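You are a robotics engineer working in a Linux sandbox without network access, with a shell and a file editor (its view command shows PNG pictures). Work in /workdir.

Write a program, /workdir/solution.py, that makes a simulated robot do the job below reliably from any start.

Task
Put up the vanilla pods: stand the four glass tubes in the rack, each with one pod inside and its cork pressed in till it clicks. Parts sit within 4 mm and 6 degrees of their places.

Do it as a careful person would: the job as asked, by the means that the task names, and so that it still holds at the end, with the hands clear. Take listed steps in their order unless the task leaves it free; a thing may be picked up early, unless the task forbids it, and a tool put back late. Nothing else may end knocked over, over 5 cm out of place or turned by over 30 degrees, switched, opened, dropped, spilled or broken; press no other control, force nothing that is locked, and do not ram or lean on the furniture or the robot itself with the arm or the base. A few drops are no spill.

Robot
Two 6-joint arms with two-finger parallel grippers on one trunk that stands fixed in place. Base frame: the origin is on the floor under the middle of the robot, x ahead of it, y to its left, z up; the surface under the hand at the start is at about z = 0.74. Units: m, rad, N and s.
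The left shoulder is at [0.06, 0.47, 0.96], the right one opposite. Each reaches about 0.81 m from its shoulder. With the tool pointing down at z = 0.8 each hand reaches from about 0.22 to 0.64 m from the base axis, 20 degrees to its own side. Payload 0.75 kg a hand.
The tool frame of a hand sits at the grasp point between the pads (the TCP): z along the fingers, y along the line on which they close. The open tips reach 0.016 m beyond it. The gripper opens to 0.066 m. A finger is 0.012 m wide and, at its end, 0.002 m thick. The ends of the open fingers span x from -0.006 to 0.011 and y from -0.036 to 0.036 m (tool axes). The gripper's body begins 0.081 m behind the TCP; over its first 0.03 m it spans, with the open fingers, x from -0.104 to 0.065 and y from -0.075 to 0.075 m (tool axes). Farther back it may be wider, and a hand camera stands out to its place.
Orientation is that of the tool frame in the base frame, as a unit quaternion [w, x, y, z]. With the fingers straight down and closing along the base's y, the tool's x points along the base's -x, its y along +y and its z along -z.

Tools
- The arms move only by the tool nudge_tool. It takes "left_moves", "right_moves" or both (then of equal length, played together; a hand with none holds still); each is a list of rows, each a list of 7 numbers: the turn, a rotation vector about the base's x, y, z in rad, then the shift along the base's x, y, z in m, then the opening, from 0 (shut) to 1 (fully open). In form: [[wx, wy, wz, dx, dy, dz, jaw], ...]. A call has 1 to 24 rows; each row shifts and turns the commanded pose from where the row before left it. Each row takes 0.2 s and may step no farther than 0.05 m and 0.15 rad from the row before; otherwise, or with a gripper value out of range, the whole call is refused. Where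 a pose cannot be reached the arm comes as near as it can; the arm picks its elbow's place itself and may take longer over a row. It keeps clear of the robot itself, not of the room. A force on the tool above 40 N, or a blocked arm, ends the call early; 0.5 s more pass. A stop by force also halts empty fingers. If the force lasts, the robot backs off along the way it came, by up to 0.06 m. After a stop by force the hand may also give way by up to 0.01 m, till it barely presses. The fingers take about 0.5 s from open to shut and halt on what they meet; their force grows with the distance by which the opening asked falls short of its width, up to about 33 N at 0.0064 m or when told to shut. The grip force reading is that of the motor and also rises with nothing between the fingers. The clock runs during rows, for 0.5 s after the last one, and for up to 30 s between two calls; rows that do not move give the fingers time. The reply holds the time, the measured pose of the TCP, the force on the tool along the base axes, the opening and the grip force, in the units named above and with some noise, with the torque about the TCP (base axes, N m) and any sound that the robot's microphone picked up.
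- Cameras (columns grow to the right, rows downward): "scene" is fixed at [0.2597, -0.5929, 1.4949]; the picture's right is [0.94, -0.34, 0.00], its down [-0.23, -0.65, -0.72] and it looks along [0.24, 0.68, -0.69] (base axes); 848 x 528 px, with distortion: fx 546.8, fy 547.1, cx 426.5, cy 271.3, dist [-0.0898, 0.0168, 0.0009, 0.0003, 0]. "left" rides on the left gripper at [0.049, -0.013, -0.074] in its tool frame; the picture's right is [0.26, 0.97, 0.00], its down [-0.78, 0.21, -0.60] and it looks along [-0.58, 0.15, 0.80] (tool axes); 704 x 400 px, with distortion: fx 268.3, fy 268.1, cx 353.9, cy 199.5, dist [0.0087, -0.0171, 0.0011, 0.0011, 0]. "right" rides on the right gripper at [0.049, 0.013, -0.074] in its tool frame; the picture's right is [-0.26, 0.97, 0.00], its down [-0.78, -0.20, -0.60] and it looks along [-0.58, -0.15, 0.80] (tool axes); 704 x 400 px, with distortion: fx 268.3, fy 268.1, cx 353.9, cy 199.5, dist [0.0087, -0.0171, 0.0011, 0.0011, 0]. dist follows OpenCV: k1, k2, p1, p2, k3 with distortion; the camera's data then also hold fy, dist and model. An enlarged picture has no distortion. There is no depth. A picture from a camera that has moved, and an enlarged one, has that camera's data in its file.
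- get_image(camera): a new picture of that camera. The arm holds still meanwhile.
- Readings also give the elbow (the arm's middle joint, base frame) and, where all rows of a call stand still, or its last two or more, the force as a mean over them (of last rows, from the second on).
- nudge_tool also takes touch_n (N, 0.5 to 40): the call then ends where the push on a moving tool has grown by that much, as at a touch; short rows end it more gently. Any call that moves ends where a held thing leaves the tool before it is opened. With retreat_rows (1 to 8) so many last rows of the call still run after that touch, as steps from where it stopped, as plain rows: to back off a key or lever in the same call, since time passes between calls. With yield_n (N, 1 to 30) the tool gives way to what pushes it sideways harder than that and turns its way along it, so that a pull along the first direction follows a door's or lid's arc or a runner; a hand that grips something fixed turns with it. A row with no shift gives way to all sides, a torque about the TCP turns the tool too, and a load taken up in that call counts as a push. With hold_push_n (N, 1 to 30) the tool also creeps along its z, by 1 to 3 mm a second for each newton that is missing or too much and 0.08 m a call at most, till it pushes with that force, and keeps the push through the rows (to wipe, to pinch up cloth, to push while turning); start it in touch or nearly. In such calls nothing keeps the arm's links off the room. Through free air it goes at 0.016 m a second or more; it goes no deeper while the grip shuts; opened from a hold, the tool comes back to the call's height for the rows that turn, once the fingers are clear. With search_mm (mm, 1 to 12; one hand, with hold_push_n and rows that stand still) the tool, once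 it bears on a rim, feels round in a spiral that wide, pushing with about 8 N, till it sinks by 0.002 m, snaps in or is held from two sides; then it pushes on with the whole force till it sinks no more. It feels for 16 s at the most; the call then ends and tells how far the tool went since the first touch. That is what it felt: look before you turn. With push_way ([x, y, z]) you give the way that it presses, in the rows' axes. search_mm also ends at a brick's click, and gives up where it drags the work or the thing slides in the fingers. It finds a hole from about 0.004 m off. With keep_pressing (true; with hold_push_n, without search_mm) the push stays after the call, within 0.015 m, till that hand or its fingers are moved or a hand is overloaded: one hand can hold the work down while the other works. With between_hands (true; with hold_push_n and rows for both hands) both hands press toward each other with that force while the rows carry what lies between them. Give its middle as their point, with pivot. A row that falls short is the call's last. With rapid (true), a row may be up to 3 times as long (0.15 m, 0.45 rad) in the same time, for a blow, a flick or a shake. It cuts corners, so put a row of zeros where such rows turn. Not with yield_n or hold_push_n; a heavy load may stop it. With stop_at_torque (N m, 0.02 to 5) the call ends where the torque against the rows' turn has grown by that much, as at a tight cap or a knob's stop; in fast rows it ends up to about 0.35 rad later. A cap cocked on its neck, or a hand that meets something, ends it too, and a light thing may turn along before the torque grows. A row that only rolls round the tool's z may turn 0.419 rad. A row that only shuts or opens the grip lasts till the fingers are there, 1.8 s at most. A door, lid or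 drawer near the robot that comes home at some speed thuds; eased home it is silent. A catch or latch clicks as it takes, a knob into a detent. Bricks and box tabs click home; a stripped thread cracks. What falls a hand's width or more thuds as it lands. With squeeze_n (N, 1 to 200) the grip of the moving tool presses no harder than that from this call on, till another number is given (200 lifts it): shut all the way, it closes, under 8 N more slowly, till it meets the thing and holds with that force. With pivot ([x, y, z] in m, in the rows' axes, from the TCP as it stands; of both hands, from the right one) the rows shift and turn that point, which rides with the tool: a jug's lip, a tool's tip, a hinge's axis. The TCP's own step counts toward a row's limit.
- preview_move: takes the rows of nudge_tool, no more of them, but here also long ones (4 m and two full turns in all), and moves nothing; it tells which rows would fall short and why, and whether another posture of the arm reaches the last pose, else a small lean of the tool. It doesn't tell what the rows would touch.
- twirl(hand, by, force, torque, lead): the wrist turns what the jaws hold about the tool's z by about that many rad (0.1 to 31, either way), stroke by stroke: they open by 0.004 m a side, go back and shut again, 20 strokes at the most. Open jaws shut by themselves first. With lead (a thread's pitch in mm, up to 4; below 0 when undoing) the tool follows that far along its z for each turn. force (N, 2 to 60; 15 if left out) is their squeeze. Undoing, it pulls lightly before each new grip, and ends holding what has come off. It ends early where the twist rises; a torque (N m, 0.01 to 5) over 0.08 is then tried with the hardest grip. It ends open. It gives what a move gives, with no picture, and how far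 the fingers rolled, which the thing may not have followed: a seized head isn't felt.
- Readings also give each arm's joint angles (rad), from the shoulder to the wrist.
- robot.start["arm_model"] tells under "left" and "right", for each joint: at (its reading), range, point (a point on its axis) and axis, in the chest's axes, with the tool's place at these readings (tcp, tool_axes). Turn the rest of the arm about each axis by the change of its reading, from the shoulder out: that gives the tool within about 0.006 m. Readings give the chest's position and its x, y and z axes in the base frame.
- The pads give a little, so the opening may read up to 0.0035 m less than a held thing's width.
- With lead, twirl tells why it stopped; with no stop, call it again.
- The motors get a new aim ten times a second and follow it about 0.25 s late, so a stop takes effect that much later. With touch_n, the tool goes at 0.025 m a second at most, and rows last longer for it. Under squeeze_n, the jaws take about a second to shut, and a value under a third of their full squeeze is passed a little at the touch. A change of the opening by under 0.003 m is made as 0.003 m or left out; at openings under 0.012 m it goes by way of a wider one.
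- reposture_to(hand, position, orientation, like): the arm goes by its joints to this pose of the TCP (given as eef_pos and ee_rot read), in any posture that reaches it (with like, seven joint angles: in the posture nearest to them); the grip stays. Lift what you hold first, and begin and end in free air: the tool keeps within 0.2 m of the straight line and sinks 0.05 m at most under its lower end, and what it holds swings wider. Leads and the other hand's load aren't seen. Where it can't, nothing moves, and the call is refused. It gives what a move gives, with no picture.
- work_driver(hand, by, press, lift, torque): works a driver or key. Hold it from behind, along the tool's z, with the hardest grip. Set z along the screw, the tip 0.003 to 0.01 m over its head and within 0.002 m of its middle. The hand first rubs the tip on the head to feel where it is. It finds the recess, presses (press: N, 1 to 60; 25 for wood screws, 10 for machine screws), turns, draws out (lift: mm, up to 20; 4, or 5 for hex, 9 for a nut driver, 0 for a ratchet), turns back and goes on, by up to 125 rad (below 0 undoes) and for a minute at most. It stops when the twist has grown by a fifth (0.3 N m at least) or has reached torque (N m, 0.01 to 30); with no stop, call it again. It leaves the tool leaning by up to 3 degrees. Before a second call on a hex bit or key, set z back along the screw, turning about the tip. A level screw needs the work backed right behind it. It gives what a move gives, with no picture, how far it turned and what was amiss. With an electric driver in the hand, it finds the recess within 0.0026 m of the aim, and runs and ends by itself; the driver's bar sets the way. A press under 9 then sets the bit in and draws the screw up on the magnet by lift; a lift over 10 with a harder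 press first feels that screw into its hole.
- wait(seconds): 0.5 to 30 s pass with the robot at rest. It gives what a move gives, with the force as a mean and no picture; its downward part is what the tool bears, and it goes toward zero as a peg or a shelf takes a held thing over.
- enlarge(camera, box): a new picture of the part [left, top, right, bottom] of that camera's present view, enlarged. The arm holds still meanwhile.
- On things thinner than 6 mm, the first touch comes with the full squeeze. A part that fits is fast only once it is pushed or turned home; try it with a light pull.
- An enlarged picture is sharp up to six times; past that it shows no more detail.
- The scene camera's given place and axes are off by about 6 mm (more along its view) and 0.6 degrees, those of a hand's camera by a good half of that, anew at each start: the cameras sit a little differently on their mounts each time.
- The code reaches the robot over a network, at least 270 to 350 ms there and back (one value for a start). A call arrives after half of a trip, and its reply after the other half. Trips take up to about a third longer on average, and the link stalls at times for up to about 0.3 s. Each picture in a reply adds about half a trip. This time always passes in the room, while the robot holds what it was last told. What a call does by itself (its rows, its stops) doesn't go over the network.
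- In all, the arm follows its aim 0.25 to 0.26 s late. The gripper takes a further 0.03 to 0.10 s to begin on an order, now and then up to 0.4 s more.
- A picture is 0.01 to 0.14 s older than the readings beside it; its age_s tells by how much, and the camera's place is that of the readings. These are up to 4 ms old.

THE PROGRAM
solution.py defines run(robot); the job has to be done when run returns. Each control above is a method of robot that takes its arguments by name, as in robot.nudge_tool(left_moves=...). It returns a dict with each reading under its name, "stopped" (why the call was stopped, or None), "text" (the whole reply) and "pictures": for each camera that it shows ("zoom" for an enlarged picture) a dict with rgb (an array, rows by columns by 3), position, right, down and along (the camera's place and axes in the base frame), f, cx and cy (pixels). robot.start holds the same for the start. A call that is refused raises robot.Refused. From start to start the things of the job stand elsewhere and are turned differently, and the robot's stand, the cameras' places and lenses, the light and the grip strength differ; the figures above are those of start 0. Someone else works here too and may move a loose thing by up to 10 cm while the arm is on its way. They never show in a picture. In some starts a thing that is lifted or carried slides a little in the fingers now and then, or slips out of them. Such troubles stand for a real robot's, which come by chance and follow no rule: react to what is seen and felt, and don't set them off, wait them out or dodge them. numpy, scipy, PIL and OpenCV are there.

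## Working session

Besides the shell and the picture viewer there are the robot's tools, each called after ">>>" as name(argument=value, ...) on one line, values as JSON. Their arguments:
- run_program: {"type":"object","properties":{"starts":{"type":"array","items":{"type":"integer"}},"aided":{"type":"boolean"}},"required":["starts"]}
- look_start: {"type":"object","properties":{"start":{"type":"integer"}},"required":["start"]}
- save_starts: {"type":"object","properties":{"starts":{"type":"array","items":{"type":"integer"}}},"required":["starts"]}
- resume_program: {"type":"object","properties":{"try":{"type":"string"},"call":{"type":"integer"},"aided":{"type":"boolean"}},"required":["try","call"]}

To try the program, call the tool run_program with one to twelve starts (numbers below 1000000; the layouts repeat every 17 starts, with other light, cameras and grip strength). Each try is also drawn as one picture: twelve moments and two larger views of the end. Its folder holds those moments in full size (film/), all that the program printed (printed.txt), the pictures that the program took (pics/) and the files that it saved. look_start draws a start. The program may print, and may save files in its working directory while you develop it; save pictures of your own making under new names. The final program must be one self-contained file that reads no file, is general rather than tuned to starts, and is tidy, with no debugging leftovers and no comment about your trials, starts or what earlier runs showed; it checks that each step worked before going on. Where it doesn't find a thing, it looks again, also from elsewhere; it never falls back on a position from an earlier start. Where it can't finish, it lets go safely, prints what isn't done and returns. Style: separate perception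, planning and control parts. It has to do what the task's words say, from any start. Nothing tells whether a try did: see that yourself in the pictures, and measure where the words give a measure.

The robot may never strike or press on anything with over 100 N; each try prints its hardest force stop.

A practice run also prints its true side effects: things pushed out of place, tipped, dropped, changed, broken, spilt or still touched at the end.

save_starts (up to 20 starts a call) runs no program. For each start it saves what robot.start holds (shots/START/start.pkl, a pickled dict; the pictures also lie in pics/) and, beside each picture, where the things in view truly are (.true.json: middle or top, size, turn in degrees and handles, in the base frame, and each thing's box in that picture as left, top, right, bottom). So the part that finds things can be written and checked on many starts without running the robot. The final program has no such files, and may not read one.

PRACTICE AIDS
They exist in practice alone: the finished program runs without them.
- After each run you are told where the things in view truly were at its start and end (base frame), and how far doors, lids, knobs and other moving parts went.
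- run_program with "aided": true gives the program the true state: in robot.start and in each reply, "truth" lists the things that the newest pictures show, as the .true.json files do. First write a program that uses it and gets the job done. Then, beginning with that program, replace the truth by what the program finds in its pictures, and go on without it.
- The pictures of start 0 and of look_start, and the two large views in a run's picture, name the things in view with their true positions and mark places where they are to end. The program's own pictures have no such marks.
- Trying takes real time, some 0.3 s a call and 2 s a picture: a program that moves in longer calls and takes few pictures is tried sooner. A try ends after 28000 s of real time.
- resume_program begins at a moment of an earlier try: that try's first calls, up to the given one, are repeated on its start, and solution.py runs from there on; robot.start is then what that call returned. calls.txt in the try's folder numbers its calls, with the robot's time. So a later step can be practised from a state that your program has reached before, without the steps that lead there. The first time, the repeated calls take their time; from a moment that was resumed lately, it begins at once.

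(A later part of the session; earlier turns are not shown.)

```bash
cd /workdir; cat src/c_plan.py
```

```text
# =============================================================================
# Planning: clearance, paths, grasps, viewpoints, the way of the rack
# =============================================================================

def block(pose, low, high):
    """A solid: inverse pose of its middle, half sizes, and whether it is round."""
    low, high = np.array(low, float), np.array(high, float)
    return inverse(pose @ shift((low + high) / 2)), (high - low) / 2, False


def cylinder(pose, radius, low, high):
    return inverse(pose @ shift((low + high) / 2 * UP)), np.array([radius, (high - low) / 2]), True


def part_solids(kind, pose):
    half = LENGTH[kind] / 2
    if kind == "cork":
        return [cylinder(pose, RADIUS[kind], 0, half), cylinder(pose, PLUG_RADIUS, -half, 0)]
    return [cylinder(pose, RADIUS[kind], -half, half)]


def fixture_solids(name, place, bare=False):
    """The solids of a fixture; `bare` leaves out the lips of its rests and its rings."""
    pose = flat_pose(*place)
    if name == "rack":
        return [block(pose, (-a, -b, TABLE), (a, b, top))
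                for (a, b), top in ((RACK_FOOT_HALF, BOARD_TOP), (RACK_BLOCK_HALF, RACK_TOP))]
    a, b = BOARD_HALF[name]
    solids = [block(pose, (-a, -b, TABLE), (a, b, BOARD_TOP))]
    if name == "tube board":
        return solids + [block(pose, (x - 0.005, -0.11, TABLE), (x + 0.005, 0.11, TABLE + (0.015 if bare else 0.024)))
                         for x in (-0.054, 0.054)]
    solids += [block(pose, (x - 0.004, -0.09, TABLE), (x + 0.004, 0.09, TABLE + (0.021 if bare else 0.027)))
               for x in (0.0, 0.07)]
    return solids + [cylinder(pose @ shift([-0.09, y, 0]), 0.0135, TABLE, TABLE + 0.022) for y in HOLES if not bare]


def arm_solids(arm, q, opening):
    tool, bones = arm.tool(q), arm.bones(q)
    solids = [block(tool, piece.min(0), piece.max(0)) for piece in hand_pieces(opening)[2:]]
    for side, (near, far) in itertools.product((-1, 1), ((0.016, -0.005), (-0.005, -0.03), (-0.03, -0.078))):
        corners = np.vstack([finger_slice(side, opening, z) for z in (near, far)])
        solids.append(block(tool, corners.min(0), corners.max(0)))
    return solids + [cylinder(axis_pose(a, b - a), 0.045, -0.045, np.linalg.norm(b - a) + 0.035)
                     for a, b in zip(bones, bones[1:])]


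TABLE_TOP = block(np.eye(4), (-2, -2, -1), (2, 2, TABLE))
LEAFLET = [block(np.eye(4), (0.73, -0.2, -1), (2, 0.32, 0.79)), block(np.eye(4), (0.765, -0.2, -1), (2, 0.4, 1.03))]
ROOM = [TABLE_TOP, *LEAFLET,
        block(np.eye(4), (-2, -2, -1), (0.20, 2, 0.835)),  # the robot's stand
        block(np.eye(4), (0.85, -2, -1), (2, 2, 3)),       # window
        block(np.eye(4), (-2, 0.66, -1), (2, 2, 3))]       # wall


def world_solids(world, without=()):
    """The room, the fixtures and the parts, but for the parts and fixture names left out."""
    solids = list(ROOM)
    for name, place in world.fixtures.items():
        if name not in without:
            solids += fixture_solids(name, place)
    for part in world.loose:
        if part not in without:
            solids += part_solids(part.kind, part.pose)
    for hole, kinds in enumerate(world.filled):
        for kind in kinds - {"pod"}:
            solids += part_solids(kind, world.seat(kind, hole))
    return solids


def gap(points, solids):
    """Signed distance from each point to the nearest solid."""
    flat = points.reshape(-1, 3).astype(np.float32).T
    nearest = np.full(flat.shape[1], 1.0, np.float32)
    for pose, half, is_round in solids:
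        local = np.abs(pose[:3, :3].astype(np.float32) @ flat + pose[:3, 3:].astype(np.float32))
        if is_round:
            local = np.stack([np.sqrt(local[0] ** 2 + local[1] ** 2), local[2]])
        local -= half[:, None].astype(np.float32)
        outside = np.sqrt((np.maximum(local, 0) ** 2).sum(0))
        np.minimum(nearest, outside + np.minimum(local.max(0), 0), out=nearest)
    return nearest.reshape(points.shape[:-1])


def clearance(arm, q, opening, solids, held=None):
    """Least room left round the arm in each posture; far from the fingertips more is asked for."""
    points = np.vstack(hand_pieces(opening))
    padding = np.clip(-0.1 * points[:, 2], 0, 0.008)
    bulk = points[:, 2] < -0.07
    tool, bones = arm.tool(q), arm.bones(q)
    hand = carry(tool, points)
    room = (gap(hand, solids) - padding).min(-1)
    share = np.linspace(0, 1, 8)[:, None]
    forearm = bones[..., 1:2, :] * (1 - share) + bones[..., 2:, :] * share
    room = np.minimum(room, gap(forearm, solids).min(-1) - 0.045)
    own = np.linalg.norm(hand[..., bulk, None, :] - forearm[..., None, 2:6, :], axis=-1).min((-1, -2))
    room = np.where(own < 0.05, np.minimum(room, own - 0.05), room)
    if held is not None:
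        half, radius = LENGTH[held.kind] / 2, RADIUS[held.kind]
        core = spine(held.kind, 12) * (1 - radius / half)
        room = np.minimum(room, gap(carry(tool @ held.pose, core), solids).min(-1) - radius)
    return room


def joint_line(a, b, step=0.05):
    return np.linspace(a, b, int(np.abs(b - a).max() / step) + 2)


def tool_line(arm, start, goal, step=0.005):
    """Postures that take the tool straight from one pose to another."""
    spin = turn_between(start, goal)
    count = int(max(distance(start, goal) / step, np.linalg.norm(spin) / 0.06)) + 2
    share = np.linspace(0, 1, count)[:, None]
    poses = twist(share * np.r_[0, 0, 0, spin]) @ start
    poses[:, :3, 3] = start[:3, 3] + share * (goal[:3, 3] - start[:3, 3])
    return arm.solve(poses)


def plan_path(arm, start, goal, opening, solids, held=None):
    """Corner postures of a free path, or None. It keeps 3 cm off things except near its ends."""
    ends = np.array([start, goal])
    end_room = clearance(arm, ends, opening, solids, held)
    end_points = arm.tool(ends)[:, :3, 3]

    def is_free(a, b):
        line = joint_line(a, b)
        away = np.linalg.norm(arm.tool(line)[:, None, :3, 3] - end_points, axis=-1)
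        needed = np.minimum(0.03, (end_room - 0.003 + 0.15 * away).min(-1))
        return all((clearance(arm, line[k::4], opening, solids, held) >= needed[k::4]).all()
                   for k in (2, 0, 1, 3) if k < len(line))

    if is_free(start, goal):
        return [goal]
    random = np.random.default_rng(0)
    between = start + random.choice([0, 0, 0.3, 0.5, 0.7, 1, 1], (400, 1)) * (goal - start)
    offsets = random.normal(0, 0.05, (400, 3)) + random.uniform(0.02, 0.2, (400, 1)) * UP
    vias = np.vstack([arm.solve(shift(offsets) @ arm.tool(between)),
                      between + random.normal(0, 0.3, (400, 6))])
    vias = vias[joint_margin(vias) > 0]
    vias = vias[clearance(arm, vias, opening, solids, held) > 0.035]
    weights = np.array([3, 3, 2, 1, 1, 0.5])
    length = sum(np.linalg.norm((vias - end) * weights, axis=1) for end in ends)
    from_start, to_goal = [], []
    for via in vias[np.argsort(length)][:120]:
        first, second = is_free(start, via), is_free(via, goal)
        if first and second:
            return [via, goal]
        pairs = [(via, b) for b in to_goal[:3]] if first else [(a, via) for a in from_start[:3] if second]
        for a, b in pairs:
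            if is_free(a, b):
                return [a, b, goal]
        from_start += [via] * first
        to_goal += [via] * second
    return None


@dataclass(frozen=True)
class Handling:
    """How a kind of part is taken and put in place."""
    heights: tuple     # places along its axis where it may be gripped, the best first
    angles: tuple      # degrees between the fingers and the part's downward direction
    best_angle: float
    depth: float       # how far beyond the TCP its axis is held
    opening: float     # of the fingers, to take it and to let it go
    squeeze: float
    release: float     # height of its middle when it is let go; None: with the fingers at the mouth
    entry: float       # height of its middle when it is about to enter


HANDLING = {
    "tube": Handling((0.02, 0.03, 0.005), tuple(range(65, 120, 5)), 90, 0.005, 0.042, 20,
                     SEAT["tube"], RACK_TOP + LENGTH["tube"] / 2),
    "pod": Handling((0.05, 0.018, -0.005), tuple(range(50, 131, 5)), 80, 0.009, 0.024, 8,
                    None, MOUTH + LENGTH["pod"] / 2),
    "cork": Handling((0.0065,), tuple(range(0, 153, 8)), 20, 0.007, 0.044, 30,
                     MOUTH, MOUTH + LENGTH["cork"] / 2)}
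HOVER = 0.015    # gap under a part that waits above its place
STANDOFF = 0.06  # from where the open hand goes straight to a part


def grip_pose(kind, height, angle, flip):
    """Tool poses in the frame of a part that they grip across its axis."""
    return (shift(np.multiply.outer(height, UP)) @ turn(1, np.pi - np.radians(angle))
            @ turn(2, np.pi * flip) @ shift([-PAD_X, 0, -HANDLING[kind].depth]))


def station_cost(arm, tools, stages):
    """Cost of working at each tool pose; infinite where it cannot be done.

    A stage is (world shift, shift along the fingers, opening, solids, held part, room wanted).
    """
    cost = np.zeros(len(tools))
    postures = [arm.solve(shift(lift) @ tools @ shift(advance * UP)) for lift, advance, *_ in stages]
    for q in postures:
        margin = joint_margin(q)
        jump = np.abs(q - postures[0]).max(-1)
        cost = np.maximum(cost, np.where((margin > 0) & (jump < 1.2), np.exp(-np.abs(margin) / 0.15), np.inf))
    for q, (_, _, opening, solids, held, wanted) in zip(postures, stages):
        live = np.isfinite(cost)
        if live.any():
            carried = held and Part(held.kind, np.broadcast_to(held.pose, tools.shape)[live])
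            room = clearance(arm, q[live], opening, solids, carried)
            cost[live] += np.where(room > 0, 2 * np.maximum(0, 1 - room / wanted) ** 2, np.inf)
    return cost


def pick_cost(arm, tools, kind, solids):
    opening, none = HANDLING[kind].opening, np.zeros(3)
    return station_cost(arm, tools, [
        (none, 0, opening, solids, None, 0.006), (none, -0.02, opening, solids, None, 0.006),
        (none, -STANDOFF, opening, solids, None, 0.015), (0.06 * UP, 0, opening, solids, None, 0.015)])


def release_height(kind, in_hand):
    """Height of a part's middle when it is let go in its place."""
    if HANDLING[kind].release is not None:
        return np.full(in_hand.shape[:-2], HANDLING[kind].release)
    tips = carry(inverse(in_hand), finger_slice(1, 0, 0.016))
    roots = carry(inverse(in_hand), finger_slice(1, 0, -0.022))
    return MOUTH + 0.006 - np.minimum(tips[..., 2], roots[..., 2]).min(-1)


def place_poses(world, kind, hole, in_hand, spin):
    """Tool poses that hold a part where it is let go, turned about the vertical by the spins."""
    x, y, _ = world.seat(kind, hole)[:3, 3]
    return shift(np.multiply.outer(release_height(kind, in_hand), UP)) @ flat_pose(x, y, spin) @ inverse(in_hand)


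def place_cost(arm, tools, held, solids):
    handling, none = HANDLING[held.kind], np.zeros(3)
    rise = np.multiply.outer(handling.entry + HOVER - release_height(held.kind, held.pose), UP)
    width = 2 * RADIUS[held.kind]
    return station_cost(arm, tools, [
        (none, 0, width + 0.012, solids, None, 0.008), (none, -0.025, width + 0.012, solids, None, 0.008),
        (none, -STANDOFF, width + 0.012, solids, None, 0.015), (rise, 0, width, solids, held, 0.012)])


def grips_for(kind):
    """Candidate grips, as tool poses in the part's frame, and what each one costs."""
    handling = HANDLING[kind]
    rank, angle, flip = grid(range(len(handling.heights)), handling.angles, (0, 1))
    cost = 0.5 * rank + ((angle - handling.best_angle) / (25 if kind == "tube" else 70)) ** 2
    return grip_pose(kind, np.array(handling.heights)[rank], angle, flip), cost


def best_picks(arm, part, grips, solids):
    """For each grip, the best tool pose that takes the part with it, and its cost."""
    tools = part.pose @ turn(2, SPINS) @ grips[:, None]
    cost = pick_cost(arm, tools.reshape(-1, 4, 4), part.kind, solids).reshape(tools.shape[:2])
    cost += 6 * tools[..., 2, 1] ** 2
    return tools[np.arange(len(grips)), cost.argmin(1)], cost.min(1)


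def best_places(arm, world, kind, hole, in_hand, solids):
    """For each pose in the hand, the best tool pose that puts the part in place, and its cost."""
    held = np.repeat(in_hand, len(SPINS), 0)
    tools = place_poses(world, kind, hole, held, np.tile(SPINS, len(in_hand)))
    cost = place_cost(arm, tools, Part(kind, held), solids).reshape(len(in_hand), -1)
    return tools.reshape(cost.shape + (4, 4))[np.arange(len(in_hand)), cost.argmin(1)], cost.min(1)


def plan_transfer(arm, world, part, hole):
    """Cost and pick pose of the best way to bring a loose part straight to its place."""
    grips, cost = grips_for(part.kind)
    picks, picking = best_picks(arm, part, grips, world_solids(world, [part]))
    cost = cost + picking
    live = np.isfinite(cost)
    if live.any():
        cost[live] += best_places(arm, world, part.kind, hole, inverse(grips[live]),
                                  world_solids(world, [part]))[1]
    return cost.min(), picks[cost.argmin()]


def lying_poses(kind):
    """Poses in which a part may be laid on the free table, and the grip's turns about its axis."""
    x, y, heading = grid((0.28, 0.34, 0.40), (-0.32, -0.24, -0.16, 0.22, 0.32, 0.42), SPINS[::4])
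    return shift((TABLE + RADIUS[kind] + 0.001) * UP) @ flat_pose(x, y, heading) @ turn(1, np.pi / 2)


def level_grips(arm, poses, kind, grips, solids):
    """Tool poses [pose, grip] that hold lying parts from above, and their costs."""
    tools = poses[:, None] @ turn(2, np.array([0, np.pi]))[:, None, None] @ grips
    tools = np.where((tools[0, ..., 2, 2] < tools[1, ..., 2, 2])[..., None, None], tools[0], tools[1])
    return tools, pick_cost(arm, tools.reshape(-1, 4, 4), kind, solids).reshape(tools.shape[:2])


def plan_laying(arm, world, kind, grips, hole):
    """For each grip, the tool pose and cost of laying a part down where it is easy to bring to its hole."""
    solids = world_solids(world)
    poses = lying_poses(kind)
    poses = poses[gap(carry(poses, spine(kind, 5)), solids[1:]).min(-1) > RADIUS[kind] + 0.025]
    tools, cost = level_grips(arm, poses, kind, grips, solids)
    later, onward = grips_for(kind)
    onward = onward + best_places(arm, world, kind, hole, inverse(later), solids)[1]
    live = np.isfinite(onward)
    onward = (level_grips(arm, poses, kind, later[live], solids)[1] + onward[live]).min(1, initial=8.0)
    cost += onward[:, None]
    return tools[cost.argmin(0), np.arange(len(grips))], cost.min(0)


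def plan_relay(arm, world, part, hole):
    """Cost and pick pose of the best way to lay an awkward part down anew."""
    grips = grips_for(part.kind)[0]
    picks, cost = best_picks(arm, part, grips, world_solids(world, [part]))
    live = np.isfinite(cost)
    if live.any():
        cost[live] += plan_laying(arm, world, part.kind, grips[live], hole)[1]
    return cost.min(), picks[cost.argmin()]


RACK_GOAL = np.array([0.385, 0.025, -0.22])  # where both hands reach over all holes
RACK_SLACK = np.array([0.03, 0.04, 0.28])
RACK_GYRATION = 0.059


def rack_offset(places):
    """How far the rack is from its goal; up to one is near enough."""
    offset = places - RACK_GOAL
    offset[..., 2] = (offset[..., 2] + np.pi / 2) % np.pi - np.pi / 2
    return np.linalg.norm(offset / RACK_SLACK, axis=-1)


def trail(place, handles, paths, steering):
    """Places of the rack as a point of its long axis is drawn along each path and steered by so many rad a metre."""
    yaws = [np.full(len(paths), place[2])]
    for step in np.diff(paths, axis=1).transpose(1, 2, 0):
        across = step[1] * np.cos(yaws[-1]) - step[0] * np.sin(yaws[-1])
        yaws.append(yaws[-1] + across * handles / (handles ** 2 + RACK_GYRATION ** 2) + steering * np.hypot(*step))
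    yaws = np.array(yaws).T
    return np.dstack([paths - handles[:, None, None] * np.dstack([np.cos(yaws), np.sin(yaws)]), yaws])


def drag_routes(world, count=16000):
    """Handles, rack places and costs of ways to slide the rack toward its goal, the best first."""
    random, place = np.random.default_rng(0), world.fixtures["rack"]
    kinds = np.column_stack(grid([-0.092, -0.06, -0.03, 0.0, 0.03, 0.06, 0.092], [0.5, 1.0]))
    group = random.integers(len(kinds), size=count)
    handles, extent = kinds[group].T
    start = place[:2] + np.outer(handles, [np.cos(place[2]), np.sin(place[2])])
    goal = RACK_GOAL[:2] + np.outer(handles * random.choice([-1, 1], count), [1, RACK_GOAL[2]])
    end = start + extent[:, None] * (goal - start) + random.normal(0, 0.025, (count, 2))
    bend = (start + end) / 2 + random.normal(0, 0.25, (count, 2)) * np.linalg.norm(end - start, axis=1)[:, None]
    share = np.linspace(0, 1, 13)[:, None]
    paths = (1 - share) ** 2 * start[:, None] + 2 * share * (1 - share) * bend[:, None] + share ** 2 * end[:, None]
    steering = random.uniform(-4, 4, count)
    places = trail(place, handles, paths, steering)
    length = np.linalg.norm(np.diff(paths, axis=1), axis=2).sum(1)
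    cost = (rack_offset(places[:, -1]) ** 2 + 2 * length + 0.3 * np.abs(np.diff(places[..., 2])).sum(1)
            + 0.03 * steering ** 2)

    def leading(number):
        return np.concatenate([np.argsort(np.where(group == k, cost, np.inf))[:number] for k in range(len(kinds))])

    live = leading(200)
    cost[np.setdiff1d(np.arange(count), live)] = np.inf
    outline = carry(flat_pose(*places[live].transpose(2, 0, 1)), rectangle_edges(RACK_FOOT_HALF, TABLE + 0.006, 7)[0])
    fixed = world_solids(World(world.fixtures), ["rack"])[1:]
    parts = [solid for part in world.loose for solid in part_solids(part.kind, part.pose)]
    for solids, weight in ((fixed, 10.0), (parts, 0.5)):
        room = gap(outline, solids).min(-1)
        cost[live] += weight * np.clip((np.minimum(room[:, :1], 0.015) - room) / 0.015, 0, 2).max(1) ** 2
    return [(handles[k], places[k], cost[k]) for k in sorted(leading(6), key=cost.__getitem__)]


def plan_drag(arms, world):
    """Arm, rack places and tool poses that slide the rack nearer, gripped across its block; or None."""
    lean, flip = grid(np.radians(np.arange(-70, 71, 10)), (0, np.pi))
    best, lowest = None, rack_offset(world.fixtures["rack"]) ** 2 + 0.5
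    around = world_solids(World(world.fixtures, world.loose), ["rack"])
    own = world_solids(World({"rack": world.fixtures["rack"]}, [], world.filled))
    for (handle, places, cost), arm in itertools.product(drag_routes(world), arms):
        if cost > lowest:
            break
        grips = (shift([handle, 0, RACK_TOP - 0.014]) @ turn(1, np.pi - lean) @ turn(2, flip)
                 @ shift([-PAD_X, 0, -0.008]))
        tools = flat_pose(*places.T) @ grips[:, None]
        q = arm.solve(np.concatenate([tools, tools[:, [0, -1]] @ shift(-STANDOFF * UP)], 1))
        margin = joint_margin(q).min(1)
        total = cost + 0.3 * lean ** 2 + np.exp(-np.abs(margin) / 0.1)
        total[(margin < 0.04) | (np.abs(np.diff(q[:, :-2], axis=1)).max((1, 2)) > 0.5)] = np.inf
        for k in np.argsort(total)[:4]:
            if (total[k] < lowest and clearance(arm, q[k], FULL_OPENING, around).min() > 0.008
                    and clearance(arm, q[k, [0, -2]], FULL_OPENING, own).min() > -0.003):
                best, lowest = (arm, places, tools[k]), total[k]
    return best


def sight(eye, points, solids):
    """Share of the points that are in plain sight of each eye [..., 3]."""
    way = eye[..., None, :] - points
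    steps = np.minimum(0.022 + 0.012 * np.arange(24) * (1 + np.arange(24) / 16),
                       np.linalg.norm(way, axis=-1, keepdims=True))
    rays = points[:, None] + unit(way)[..., None, :] * steps[..., None]
    return (gap(rays, solids).min(-1) > 0.002).mean(-1)


def plan_view(arm, q, points, solids, eye):
    """Posture, near q, in which a hand's camera sees the points across the line of sight of another eye."""
    middle = points.mean(0)
    reach, heading, slope, roll = grid((0.15, 0.2, 0.26), SPINS[::2], np.radians([10, 25, 40, 55]), SPINS[::8])
    gaze = shift(middle) @ turn(2, heading) @ turn(1, np.pi / 2 + slope) @ turn(2, roll) @ shift(-np.outer(reach, UP))
    postures = np.vstack([q, arm.solve(gaze @ turn(1, 0.24) @ shift(-arm.mount[:3, 3]))])
    tools = arm.tool(postures)
    eyes = (tools @ arm.mount)[:, :3, 3]
    way = unit(middle - eyes)
    ahead = np.einsum("nji,nj->ni", tools[:, :3, :3], way)
    cost = (4 * np.linalg.norm(middle - eyes, axis=1) + 2 * (way @ unit(middle - eye)) ** 2 + way[:, 2] ** 2
            + 0.25 * np.minimum(np.abs(postures - q).max(1), 2))
    usable = (joint_margin(postures) > 0.05) & (np.abs(ahead - [-0.24, 0, 0.95]) < [0.12, 0.35, 1]).all(1)
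    live = np.flatnonzero(usable)
    live = live[clearance(arm, postures[live], 0.0, solids) > 0.035]
    cost[live] += 4 * (1 - sight(eyes[live], points, solids))
    live = live[np.argsort(cost[live])][:25]
    hiding = [4 * (1 - sight(eye, points, arm_solids(arm, postures[k], 0.0))) for k in live]
    return postures[live[np.argsort(cost[live] + hiding)]]


WORK_AREA = box_points(np.linspace(0.25, 0.73, 7), np.linspace(-0.46, 0.62, 13), [TABLE])


def plan_rest(arm, eye):
    """A folded posture that hides little of the table from the eye."""
    postures = np.radians([[yaw, -45, 132, 0, 72, 0] for yaw in (0, 25, -20, 50, -45, -75)])
    postures = postures[clearance(arm, postures, FULL_OPENING, world_solids(World())) > 0.02]
    seen = [sight(eye, WORK_AREA, arm_solids(arm, q, FULL_OPENING)) for q in postures]
    return postures[np.argmax(np.array(seen) - 0.01 * np.abs(postures[:, 0]))]


# Postures, in degrees, from which each hand's camera sees the boards and the rack in varied ways.
CALIBRATION_POSTURES = {
    "left": [[-19, -14, 146, 90, 33, 60], [3, 53, 40, 38, 86, 156], [7, 32, 79, 49, 66, 141],
             [47, 33, 81, -37, 56, 69], [44, 4, 128, -63, 29, 86], [22, 46, 48, -14, 101, -17],
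             [15, 44, 67, 54, 77, -53], [37, 43, 48, -13, 84, -158], [65, 36, 80, -57, 76, -115],
             [63, 20, 95, -63, 48, -112]],
    "right": [[-10, -11, 140, 60, 47, -74], [27, 49, 51, 33, 70, -160], [43, 1, 105, -21, 38, -141],
              [60, 51, 33, -36, 80, -146], [50, 37, 49, -35, 86, -163], [72, 43, 58, -59, 76, -100],
              [28, 55, 46, 59, 63, 48], [12, 48, 57, 64, 77, 99], [76, 48, 55, -46, 68, 87],
              [60, 17, 112, -64, 39, 93]]}
```

```bash
cd /workdir; cat src/d_control.py; cat src/e_job.py
```

```text
# =============================================================================
# Control: moving the arms, gripping, taking pictures
# =============================================================================

class Setback(Exception):
    """A step could not be done or did not work; the job looks again and tries anew."""


class Hand:
    """Drives one arm, whose soft joints sag and stick within a band of friction round their command."""

    SAG = np.array([0, -21, -7, 2, 0, 0]) * 1e-3
    FRICTION = np.array([2.5, 10.5, 4.5, 2.5, 2.5, 2]) * 1e-3
    SCATTER = np.array([1, 2, 1.5, 1.5, 1.5, 1.5]) * 1e-3
    STIFFNESS = np.array([64, 200, 235, 75, 80, 60])

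    def __init__(self, rig, name):
        self.rig, self.name, self.arm = rig, name, Arm(name)
        self.arm.mount = inverse(self.arm.nominal(self.q)) @ reported_pose(rig.readings["pictures"][name])
        self.sag = self.SAG.copy()
        self.command = None  # joint command; None while it is not known
        self.jaw = 1.0
        self.held = None

    @property
    def q(self):
        return np.delete(np.array(self.rig.readings[self.name + "_joint angles"], float), 2)

    @property
    def pose(self):
        return self.arm.tool(self.q)

    @property
    def opening(self):
        return self.rig.readings[self.name + "_gripper_width"]

    def anchor(self):
        """Command the present posture absolutely, so that the command is known."""
        command = np.clip(self.q, JOINT_LOW - 0.05, JOINT_HIGH + 0.05) + self.sag
        pose = self.arm.nominal(command)
        self.rig.call("reposture_to", hand=self.name, position=pose[:3, 3].tolist(),
                      orientation=np.roll(Rotation.from_matrix(pose[:3, :3]).as_quat(), 1).tolist(),
                      like=np.insert(command, 2, 0.0).tolist())
        self.command = command

    def send(self, commands, **options):
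        """Play joint commands as rows of the tool; returns the text of the replies."""
        if self.command is None:
            self.anchor()
        commands = np.vstack([joint_line(self.command, commands[0], 0.05), commands[1:]])
        poses = self.arm.nominal(commands)
        rows = np.column_stack([turn_between(poses[:-1], poses[1:]), np.diff(poses[:, :3, 3], axis=0),
                                np.full(len(commands) - 1, self.jaw)])
        text, self.command = "", None
        for chunk in np.array_split(rows, (len(rows) + 23) // 24):
            reply = self.rig.call("nudge_tool", **{self.name + "_moves": chunk.tolist()}, **options)
            text += reply["text"]
            if reply["stopped"] or "out of reach" in reply["text"]:
                raise Setback(f"the {self.name} arm stopped: {reply['stopped'] or 'out of reach'}")
        self.command = commands[-1]
        return text

    def follow(self, postures, step=0.028, strain=None):
        """Go through the postures by about `step` metres a row.

        `strain` is added to the commands to bear a load. Without it the way is free and the sag is learned.
        """
        corners = np.vstack([self.q, postures])
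        line = np.vstack([corners[:1]] + [joint_line(a, b, 0.005)[1:] for a, b in zip(corners, corners[1:])])
        poses = self.arm.nominal(line)
        effort = np.maximum(np.linalg.norm(np.diff(poses[:, :3, 3], axis=0), axis=1) / step,
                            np.linalg.norm(turn_between(poses[:-1], poses[1:]), axis=1) / min(0.095, 6 * step))
        effort = np.r_[0, np.cumsum(effort + 1e-9)]
        marks = np.linspace(0, effort[-1], int(effort[-1]) + 2)[1:]
        offset = self.sag if strain is None else self.sag + strain
        commands, reached, way = [], self.q, np.zeros(6)
        for target in np.column_stack([np.interp(marks, effort, joint) for joint in line.T]):
            moving = np.abs(target - reached) > 0.0005
            way = np.where(moving, np.sign(target - reached), way)
            reached = np.where(moving, target, reached)
            commands.append(reached + offset + way * self.FRICTION)
        text = self.send(np.array(commands + commands[-1:] * 2 + [reached + offset]))
        if strain is None:
            self.sag = np.clip(self.sag + 0.5 * (reached - self.q), self.SAG - 0.02, self.SAG + 0.02)
        return text

    def slide(self, pose, step=0.012, strain=None):
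        """Take the tool straight to a pose."""
        line = tool_line(self.arm, self.pose, pose)
        if joint_margin(line[1:]).min() < -0.06 or np.abs(np.diff(line, axis=0)).max() > 0.3:
            raise Setback(f"the {self.name} arm has no straight way")
        return self.follow(line[1:], step, strain)

    def settle(self, pose, point=np.zeros(3), tolerance=0.001):
        """Trim the tool's pose, above all at a point of the tool frame, by as few joints as will do."""
        for _ in range(8):
            slopes = self.arm.slopes(self.q, point) * [[1], [1], [0.6], [0.04], [0.04], [0.04]]
            error = np.r_[(carry(pose, point[None]) - carry(self.pose, point[None]))[0] * [1, 1, 0.6],
                          0.04 * turn_between(self.pose, pose)]
            if np.linalg.norm(error) < tolerance:
                return
            trims = []
            for used in itertools.product((0, 1), repeat=6):
                moved = slopes * used
                trim = np.linalg.solve(moved.T @ moved + 1e-4 * np.eye(6), moved.T @ error)
                trims.append((((error - moved @ trim) ** 2).sum() + ((moved * self.SCATTER) ** 2).sum(), trim))
            trim = min(trims, key=lambda entry: entry[0])[1]
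            if not trim.any():
                return
            self.follow([self.q + trim])

    def haul(self, poses):
        """Take the tool through poses against a level drag that is learned on the way."""
        pull = np.zeros(3)
        for pose in poses:
            behind = (pose - self.pose)[:3, 3] * [1, 1, 0]
            strain = self.strain_for(np.linalg.norm(pull) * unit(behind), np.zeros(3))
            self.follow([self.arm.solve(pose)], 0.008, strain)
            pull = min(8.0, max(0.0, np.linalg.norm(pull) + 150 * (pose - self.pose)[:3, 3] @ unit(behind))) * unit(behind)

    def strain_for(self, force, point):
        """Joint deflections with which a point of the tool frame pushes with the force."""
        return force @ self.arm.slopes(self.q, point)[:3] / self.STIFFNESS

    def relax(self):
        """Stop pushing on anything."""
        self.send((self.q + self.sag)[None])

    def grip(self, opening, squeeze=None):
        """Set the opening in metres, and wait for the fingers."""
        self.jaw = float(np.clip(opening / FULL_OPENING, 0, 1))
        if self.command is None:
            self.anchor()
        self.send(np.tile(self.command, (4 if squeeze else 2, 1)), **({"squeeze_n": squeeze} if squeeze else {}))


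class Rig:
    """The robot with its two hands and three cameras."""

    def __init__(self, robot):
        self.robot, self.readings = robot, dict(robot.start)
        self.lenses = dict(robot.start["pictures"])
        self.scene = Camera()
        self.hands = {name: Hand(self, name) for name in SIDES}

    def call(self, tool, **arguments):
        try:
            reply = getattr(self.robot, tool)(**arguments)
        except self.robot.Refused as refusal:
            raise Setback(f"{tool} was refused: {refusal}") from refusal
        self.readings.update(reply)
        return reply

    def other(self, hand):
        return next(each for each in self.hands.values() if each is not hand)

    def solids_of(self, hand):
        return arm_solids(hand.arm, hand.q, hand.opening)

    def travel(self, hand, goal, solids):
        """Move a hand through free air to a posture."""
        opening = hand.opening if hand.held else max(hand.opening, hand.jaw * FULL_OPENING)
        path = plan_path(hand.arm, hand.q, goal, opening, solids + self.solids_of(self.other(hand)), hand.held)
        if path is None:
            raise Setback(f"the {hand.name} arm has no free path")
        hand.follow(path)

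    def camera_pose(self, name):
        if name == "scene":
            return self.scene.corrected(reported_pose(self.lenses[name]), None)
        return self.hands[name].pose @ self.hands[name].arm.camera_in_tool()

    def look(self, name, points=None):
        """A view from a camera, enlarged so that it just holds the points; None if they are out of sight."""
        lens = self.lenses[name]
        size = np.array(lens["rgb"].shape[1::-1])
        low, high = np.zeros(2), size
        if points is not None:
            local = carry(inverse(self.camera_pose(name)), points)
            flat = np.clip(local[:, :2] / np.maximum(local[:, 2:], 0.02), -1.4, 1.4)
            flat *= 1 + lens["dist"][0] * (flat ** 2).sum(1, keepdims=True)
            pixels = np.clip(flat * lens["f"] + [lens["cx"], lens["cy"]], 0, size)
            if np.ptp(pixels, axis=0).min() < 3:
                return None
            span = size * np.clip((np.ptp(pixels, axis=0) / size).max(), 1 / 6, 1)
            low = np.clip((pixels.min(0) + pixels.max(0) - span) / 2, 0, size - span)
            high = low + span
        reply = self.call("enlarge", camera=name, box=np.r_[low, high].round().astype(int).tolist())
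        blockers = [(hand.arm, hand.q, hand.opening) for hand in self.hands.values()]
        if name == "scene":
            return View(reply["pictures"]["zoom"], self.scene, None, blockers)
        return View(reply["pictures"]["zoom"], self.hands[name].arm, self.hands[name].q, blockers)

    def look_with(self, names, points):
        return [view for view in (self.look(name, points) for name in names) if view is not None]


# =============================================================================
# The job
# =============================================================================

KINDS = ("tube", "pod", "cork")
SURVEY_AREAS = [box_points([x - 0.15, x + 0.15], [y - 0.2, y + 0.2], [TABLE])
                for x, y in ((0.55, 0.42), (0.55, 0.1), (0.55, -0.25), (0.33, -0.2), (0.33, 0.25))]
GRIP_WIDTH = {"tube": (0.019, 0.027), "pod": (0.002, 0.011), "cork": (0.022, 0.031)}


def surround(part, margin):
    """Corners of a box round a part."""
    wide, long = RADIUS[part.kind] + margin, LENGTH[part.kind] / 2 + margin
    return carry(part.pose, box_points([-wide, wide], [-wide, wide], [-long, long]))


class Job:
    def __init__(self, robot):
        self.rig, self.world = Rig(robot), World()
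        self.hands = list(self.rig.hands.values())
        self.eye = self.rig.camera_pose("scene")[:3, 3]
        self.rests = {hand: plan_rest(hand.arm, self.eye) for hand in self.hands}

    # ------------------------------------------------------------------ getting ready

    def park(self, hands, solids):
        for hand in hands:
            if np.abs(hand.q - self.rests[hand]).max() > 0.05:
                hand.jaw = 0.0
                self.rig.travel(hand, self.rests[hand], solids)

    def calibrate(self):
        """Find the boards and the rack, and learn from them where the hands and cameras truly are."""
        solids = world_solids(World()) + [block(np.eye(4), (0.3, -1, 0), (1, 1, 0.82))]
        self.park(self.hands[::-1], solids)
        views = [self.rig.look("scene")]
        fixtures = {name: find_fixture(views, name) for name in FIXTURE_RANGE}
        if any(place is None for place in fixtures.values()):
            raise Setback("the rack or a board is not in sight")
        views += [self.rig.look("scene", area) for area in SURVEY_AREAS[:3]]
        for hand in self.hands:
            for posture in np.radians(CALIBRATION_POSTURES[hand.name]):
                self.rig.travel(hand, posture, solids)
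                views.append(self.rig.look(hand.name))
            self.park([hand], solids)
        if not calibrate(views, fixtures):
            raise Setback("the pictures do not agree with each other")
        self.world.fixtures = fixtures

    def survey(self):
        """With the arms out of the way, find everything anew."""
        self.park(self.hands, world_solids(self.world))
        views = [self.rig.look("scene", area) for area in SURVEY_AREAS]
        self.world = find_world(views, self.world)

    def draw_rack(self):
        """Draw the rack to where both hands reach over it. Returns whether it had to be moved."""
        plan = plan_drag([hand.arm for hand in self.hands], self.world)
        if plan is None:
            return False
        arm, places, tools = plan
        hand = self.rig.hands[arm.name]
        hand.jaw = 1.0
        self.rig.travel(hand, arm.solve(tools[0] @ shift(-STANDOFF * UP)), world_solids(self.world))
        seen = refit_fixture(self.rig.look_with(("scene", hand.name), rack_outline(places[0])), "rack", places[0])
        if seen is None or np.abs((seen - places[0]) * [1, 1, 0.1]).max() > 0.005:
            raise Setback("the rack is not where it was seen")
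        try:
            if not self.reach_in(hand, flat_pose(*seen) @ inverse(flat_pose(*places[0])) @ tools[0]):
                raise Setback("the fingers did not get round the rack")
            hand.grip(0, 33)
            if hand.opening < 0.05:
                raise Setback("the fingers did not get hold of the rack")
            hand.haul(shift(0.002 * UP) @ tools[1:])
        finally:
            hand.relax()
            hand.grip(FULL_OPENING)
            hand.slide(hand.pose @ shift(-STANDOFF * UP), strain=0)
        self.world.fixtures["rack"] = places[-1]
        return True

    @staticmethod
    def reach_in(hand, pick):
        """Bring the open fingers round a thing. Returns whether they got there."""
        hand.slide(pick @ shift(-0.028 * UP))
        hand.settle(pick @ shift(-0.028 * UP), tolerance=0.0015)
        hand.slide(pick, 0.008, strain=0)
        if distance(hand.pose, pick) > 0.008:
            return False
        hand.settle(pick)
        return distance(hand.pose, pick) < 0.004

    # ------------------------------------------------------------------ taking a part

    def choose(self, kind, hole):
        """The hand, part and pick pose to go on with, and whether the part can go straight to the hole."""
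        pairs = [(hand, part) for hand in self.hands for part in self.world.loose if part.kind == kind]
        for planner in (plan_transfer, plan_relay):
            plans = [planner(hand.arm, self.world, part, hole) for hand, part in pairs]
            if any(np.isfinite(cost) for cost, _ in plans):
                best = np.argmin([cost for cost, _ in plans])
                return pairs[best] + (plans[best][1], planner)
        raise Setback(f"no {kind} is within reach" if pairs else f"no loose {kind} is in sight")

    def fetch(self, hand, part, pick, replan):
        """Go to a part, look at it from near by, grip it and lift it."""
        handling = HANDLING[part.kind]
        hand.jaw = handling.opening / FULL_OPENING
        for _ in range(3):
            self.rig.travel(hand, hand.arm.solve(pick @ shift(-STANDOFF * UP)), world_solids(self.world))
            views = self.rig.look_with(("scene", hand.name), surround(part, 0.03))
            seen = refit_part(views, part, self.world)
            if seen is None:
                raise Setback(f"the {part.kind} is not where it was seen")
            moved = distance(seen.pose, part.pose) + 0.03 * np.linalg.norm(turn_between(seen.pose, part.pose))
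            pick, part.pose = seen.pose @ inverse(part.pose) @ pick, seen.pose
            if moved < 0.006:
                break
            cost, pick = replan()
            if not np.isfinite(cost):
                raise Setback(f"the {part.kind} is not within reach")
        else:
            raise Setback(f"the {part.kind} is seen in a new place each time")
        if self.reach_in(hand, pick):
            hand.grip(0, handling.squeeze)
        if not self.grips(hand, part.kind):
            hand.grip(handling.opening)
            hand.slide(pick @ shift(-STANDOFF * UP))
            raise Setback(f"the fingers did not get hold of the {part.kind}")
        hand.held = Part(part.kind, inverse(pick) @ part.pose)
        self.world.loose.remove(part)
        hand.slide(shift(0.06 * UP) @ pick)
        self.check_hold(hand)

    @staticmethod
    def grips(hand, kind):
        return GRIP_WIDTH[kind][0] < hand.opening < GRIP_WIDTH[kind][1]

    def check_hold(self, hand):
        if hand.opening < GRIP_WIDTH[hand.held.kind][0] / 2:
            kind, hand.held = hand.held.kind, None
            raise Setback(f"the {kind} slipped out of the fingers")

    def let_go(self, hand):
        """Open the fingers and draw them back."""
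        hand.grip(2 * RADIUS[hand.held.kind] + 0.012)
        hand.held = None
        hand.slide(hand.pose @ shift(-0.025 * UP), 0.008)
        hand.slide(hand.pose @ shift((0.025 - STANDOFF) * UP))

    def lay_down(self, hand, hole):
        """Lay the held part on the free table."""
        kind = hand.held.kind
        tools, cost = plan_laying(hand.arm, self.world, kind, inverse(hand.held.pose)[None], hole)
        if not np.isfinite(cost[0]):
            raise Setback(f"there is no place to lay the {kind} down")
        self.rig.travel(hand, hand.arm.solve(shift(0.04 * UP) @ tools[0]), world_solids(self.world))
        self.check_hold(hand)
        hand.slide(shift(0.008 * UP) @ tools[0])
        hand.settle(tools[0])
        self.world.loose.append(Part(kind, hand.pose @ hand.held.pose))
        self.let_go(hand)

    # ------------------------------------------------------------------ putting a part in place

    def watch(self, watcher, points, solids):
        """Bring a hand to where its camera sees the points."""
        watcher.jaw = 0.0
        for posture in plan_view(watcher.arm, watcher.q, points, solids, self.eye)[:4]:
            try:
                if np.abs(posture - watcher.q).max() > 0.01:
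                    self.rig.travel(watcher, posture, world_solids(self.world))
                return
            except Setback:
                continue
        self.park([watcher], world_solids(self.world))

    def plan_place(self, hand, hole):
        """Tool poses at which the held part waits above its hole and is let go in it."""
        held = hand.held
        tools, cost = best_places(hand.arm, self.world, held.kind, hole, held.pose[None], world_solids(self.world))
        if not np.isfinite(cost[0]):
            raise Setback(f"the {held.kind} cannot be put in as it is held")
        return shift((HANDLING[held.kind].entry + HOVER - release_height(held.kind, held.pose)) * UP) @ tools[0], tools[0]

    def aim(self, hand, hole):
        """Hold the part just above its hole, as seen from two sides. Returns the tool pose that puts it in."""
        kind, watcher = hand.held.kind, self.rig.other(hand)
        hover, place = self.plan_place(hand, hole)
        waiting = Part(kind, hover @ hand.held.pose)
        points = carry(waiting.pose, np.linspace(-LENGTH[kind] / 2 - HOVER + 0.004, LENGTH[kind] / 2, 5)[:, None] * UP)
        busy = [solid for tool in (hover, place, place @ shift(-STANDOFF * UP))
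                for solid in arm_solids(hand.arm, hand.arm.solve(tool), 0.04)]
        self.watch(watcher, points, world_solids(self.world) + busy + self.rig.solids_of(hand))
        for _ in range(5):
            foot = carry(hand.held.pose, -LENGTH[kind] / 2 * UP[None])[0]
            if distance(hand.pose, hover) > 0.01:
                self.rig.travel(hand, hand.arm.solve(hover), world_solids(self.world))
            hand.settle(hover, foot)
            self.check_hold(hand)
            believed = Part(kind, hand.pose @ hand.held.pose)
            area = np.vstack([surround(believed, 0.025), surround(Part("tube", self.world.seat("tube", hole)), 0.03)])
            views = self.rig.look_with(("scene", watcher.name, hand.name), area)
            refit_place(views, self.world, hole)
            seen = refit_held(views, believed, hand.pose)
            if seen is None:
                raise Setback(f"the {kind} is not seen in the fingers")
            hand.held.pose = inverse(hand.pose) @ seen.pose
            hover, place = self.plan_place(hand, hole)
            ends = np.array([[-0.5], [0.5]]) * LENGTH[kind] * UP
            off = carry(hover @ hand.held.pose, ends) - carry(seen.pose, ends)
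            if np.linalg.norm(off, axis=1).max() < 0.004:
                return place
        raise Setback(f"the {kind} does not come to rest above its hole")

    def lower(self, hand, place):
        """Bring the held part down into its hole, making sure that it has entered."""
        kind = hand.held.kind
        foot = carry(hand.held.pose, -LENGTH[kind] / 2 * UP[None])[0]
        entry = shift((HANDLING[kind].entry - release_height(kind, hand.held.pose)) * UP) @ place
        hand.slide(shift(0.005 * UP) @ entry, 0.006)
        hand.settle(shift(0.005 * UP) @ entry, foot, 0.0007)
        inside = shift(-min(0.014, distance(entry, place)) * UP) @ entry
        hand.slide(inside, 0.004, strain=0)
        if kind == "cork":
            return self.press(hand, place)
        if hand.pose[2, 3] > inside[2, 3] + 0.006:
            hand.slide(shift(HOVER * UP) @ entry, strain=0)
            raise Setback(f"the {kind} did not enter")
        hand.slide(place, 0.008, strain=0)

    def press(self, hand, place):
        """Push the held cork home."""
        point = hand.held.pose[:3, 3]
        for force in (4, 8, 12, 16, 20, 25, 30):
            text = hand.follow([hand.q], strain=hand.strain_for(-force * UP, point))
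            if "click" in text:
                break
        hand.relax()

    def put_in(self, hand, hole):
        kind = hand.held.kind
        self.lower(hand, self.aim(hand, hole))
        self.let_go(hand)
        self.world.filled[hole].add(kind)
        views = self.rig.look_with(("scene", self.rig.other(hand).name), surround(Part("tube", self.world.seat("tube", hole)), 0.03))
        if not is_in_place(views, self.world, kind, hole):
            raise Setback(f"the {kind} is not in its place")

    # ------------------------------------------------------------------ the whole

    def missing(self):
        return [(kind, hole) for kind in KINDS for hole in reversed(range(len(HOLES)))
                if kind not in self.world.filled[hole]]

    def step(self):
        kind, hole = self.missing()[0]
        hand, part, pick, planner = self.choose(kind, hole)
        other = self.rig.other(hand)
        if clearance(hand.arm, hand.arm.solve(pick), 0.04, self.rig.solids_of(other)) < 0.06:
            self.park([other], world_solids(self.world))
        self.fetch(hand, part, pick, lambda: planner(hand.arm, self.world, part, hole))
        if planner is plan_transfer:
            self.put_in(hand, hole)
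        else:
            self.lay_down(hand, hole)
            self.survey()


def run(robot):
    job = Job(robot)
    job.calibrate()
    job.survey()
    for _ in range(3):
        if rack_offset(job.world.fixtures["rack"]) > 1 and job.draw_rack():
            job.survey()
    for _ in range(3):
        try:
            while job.missing():
                job.step()
            break
        except Setback as setback:
            print(len(REC.log), setback)
            for hand in job.hands:
                if hand.held and hand.opening < 0.002:
                    hand.held = None
            if any(hand.held for hand in job.hands):
                return
            job.survey()
    job.survey()
```

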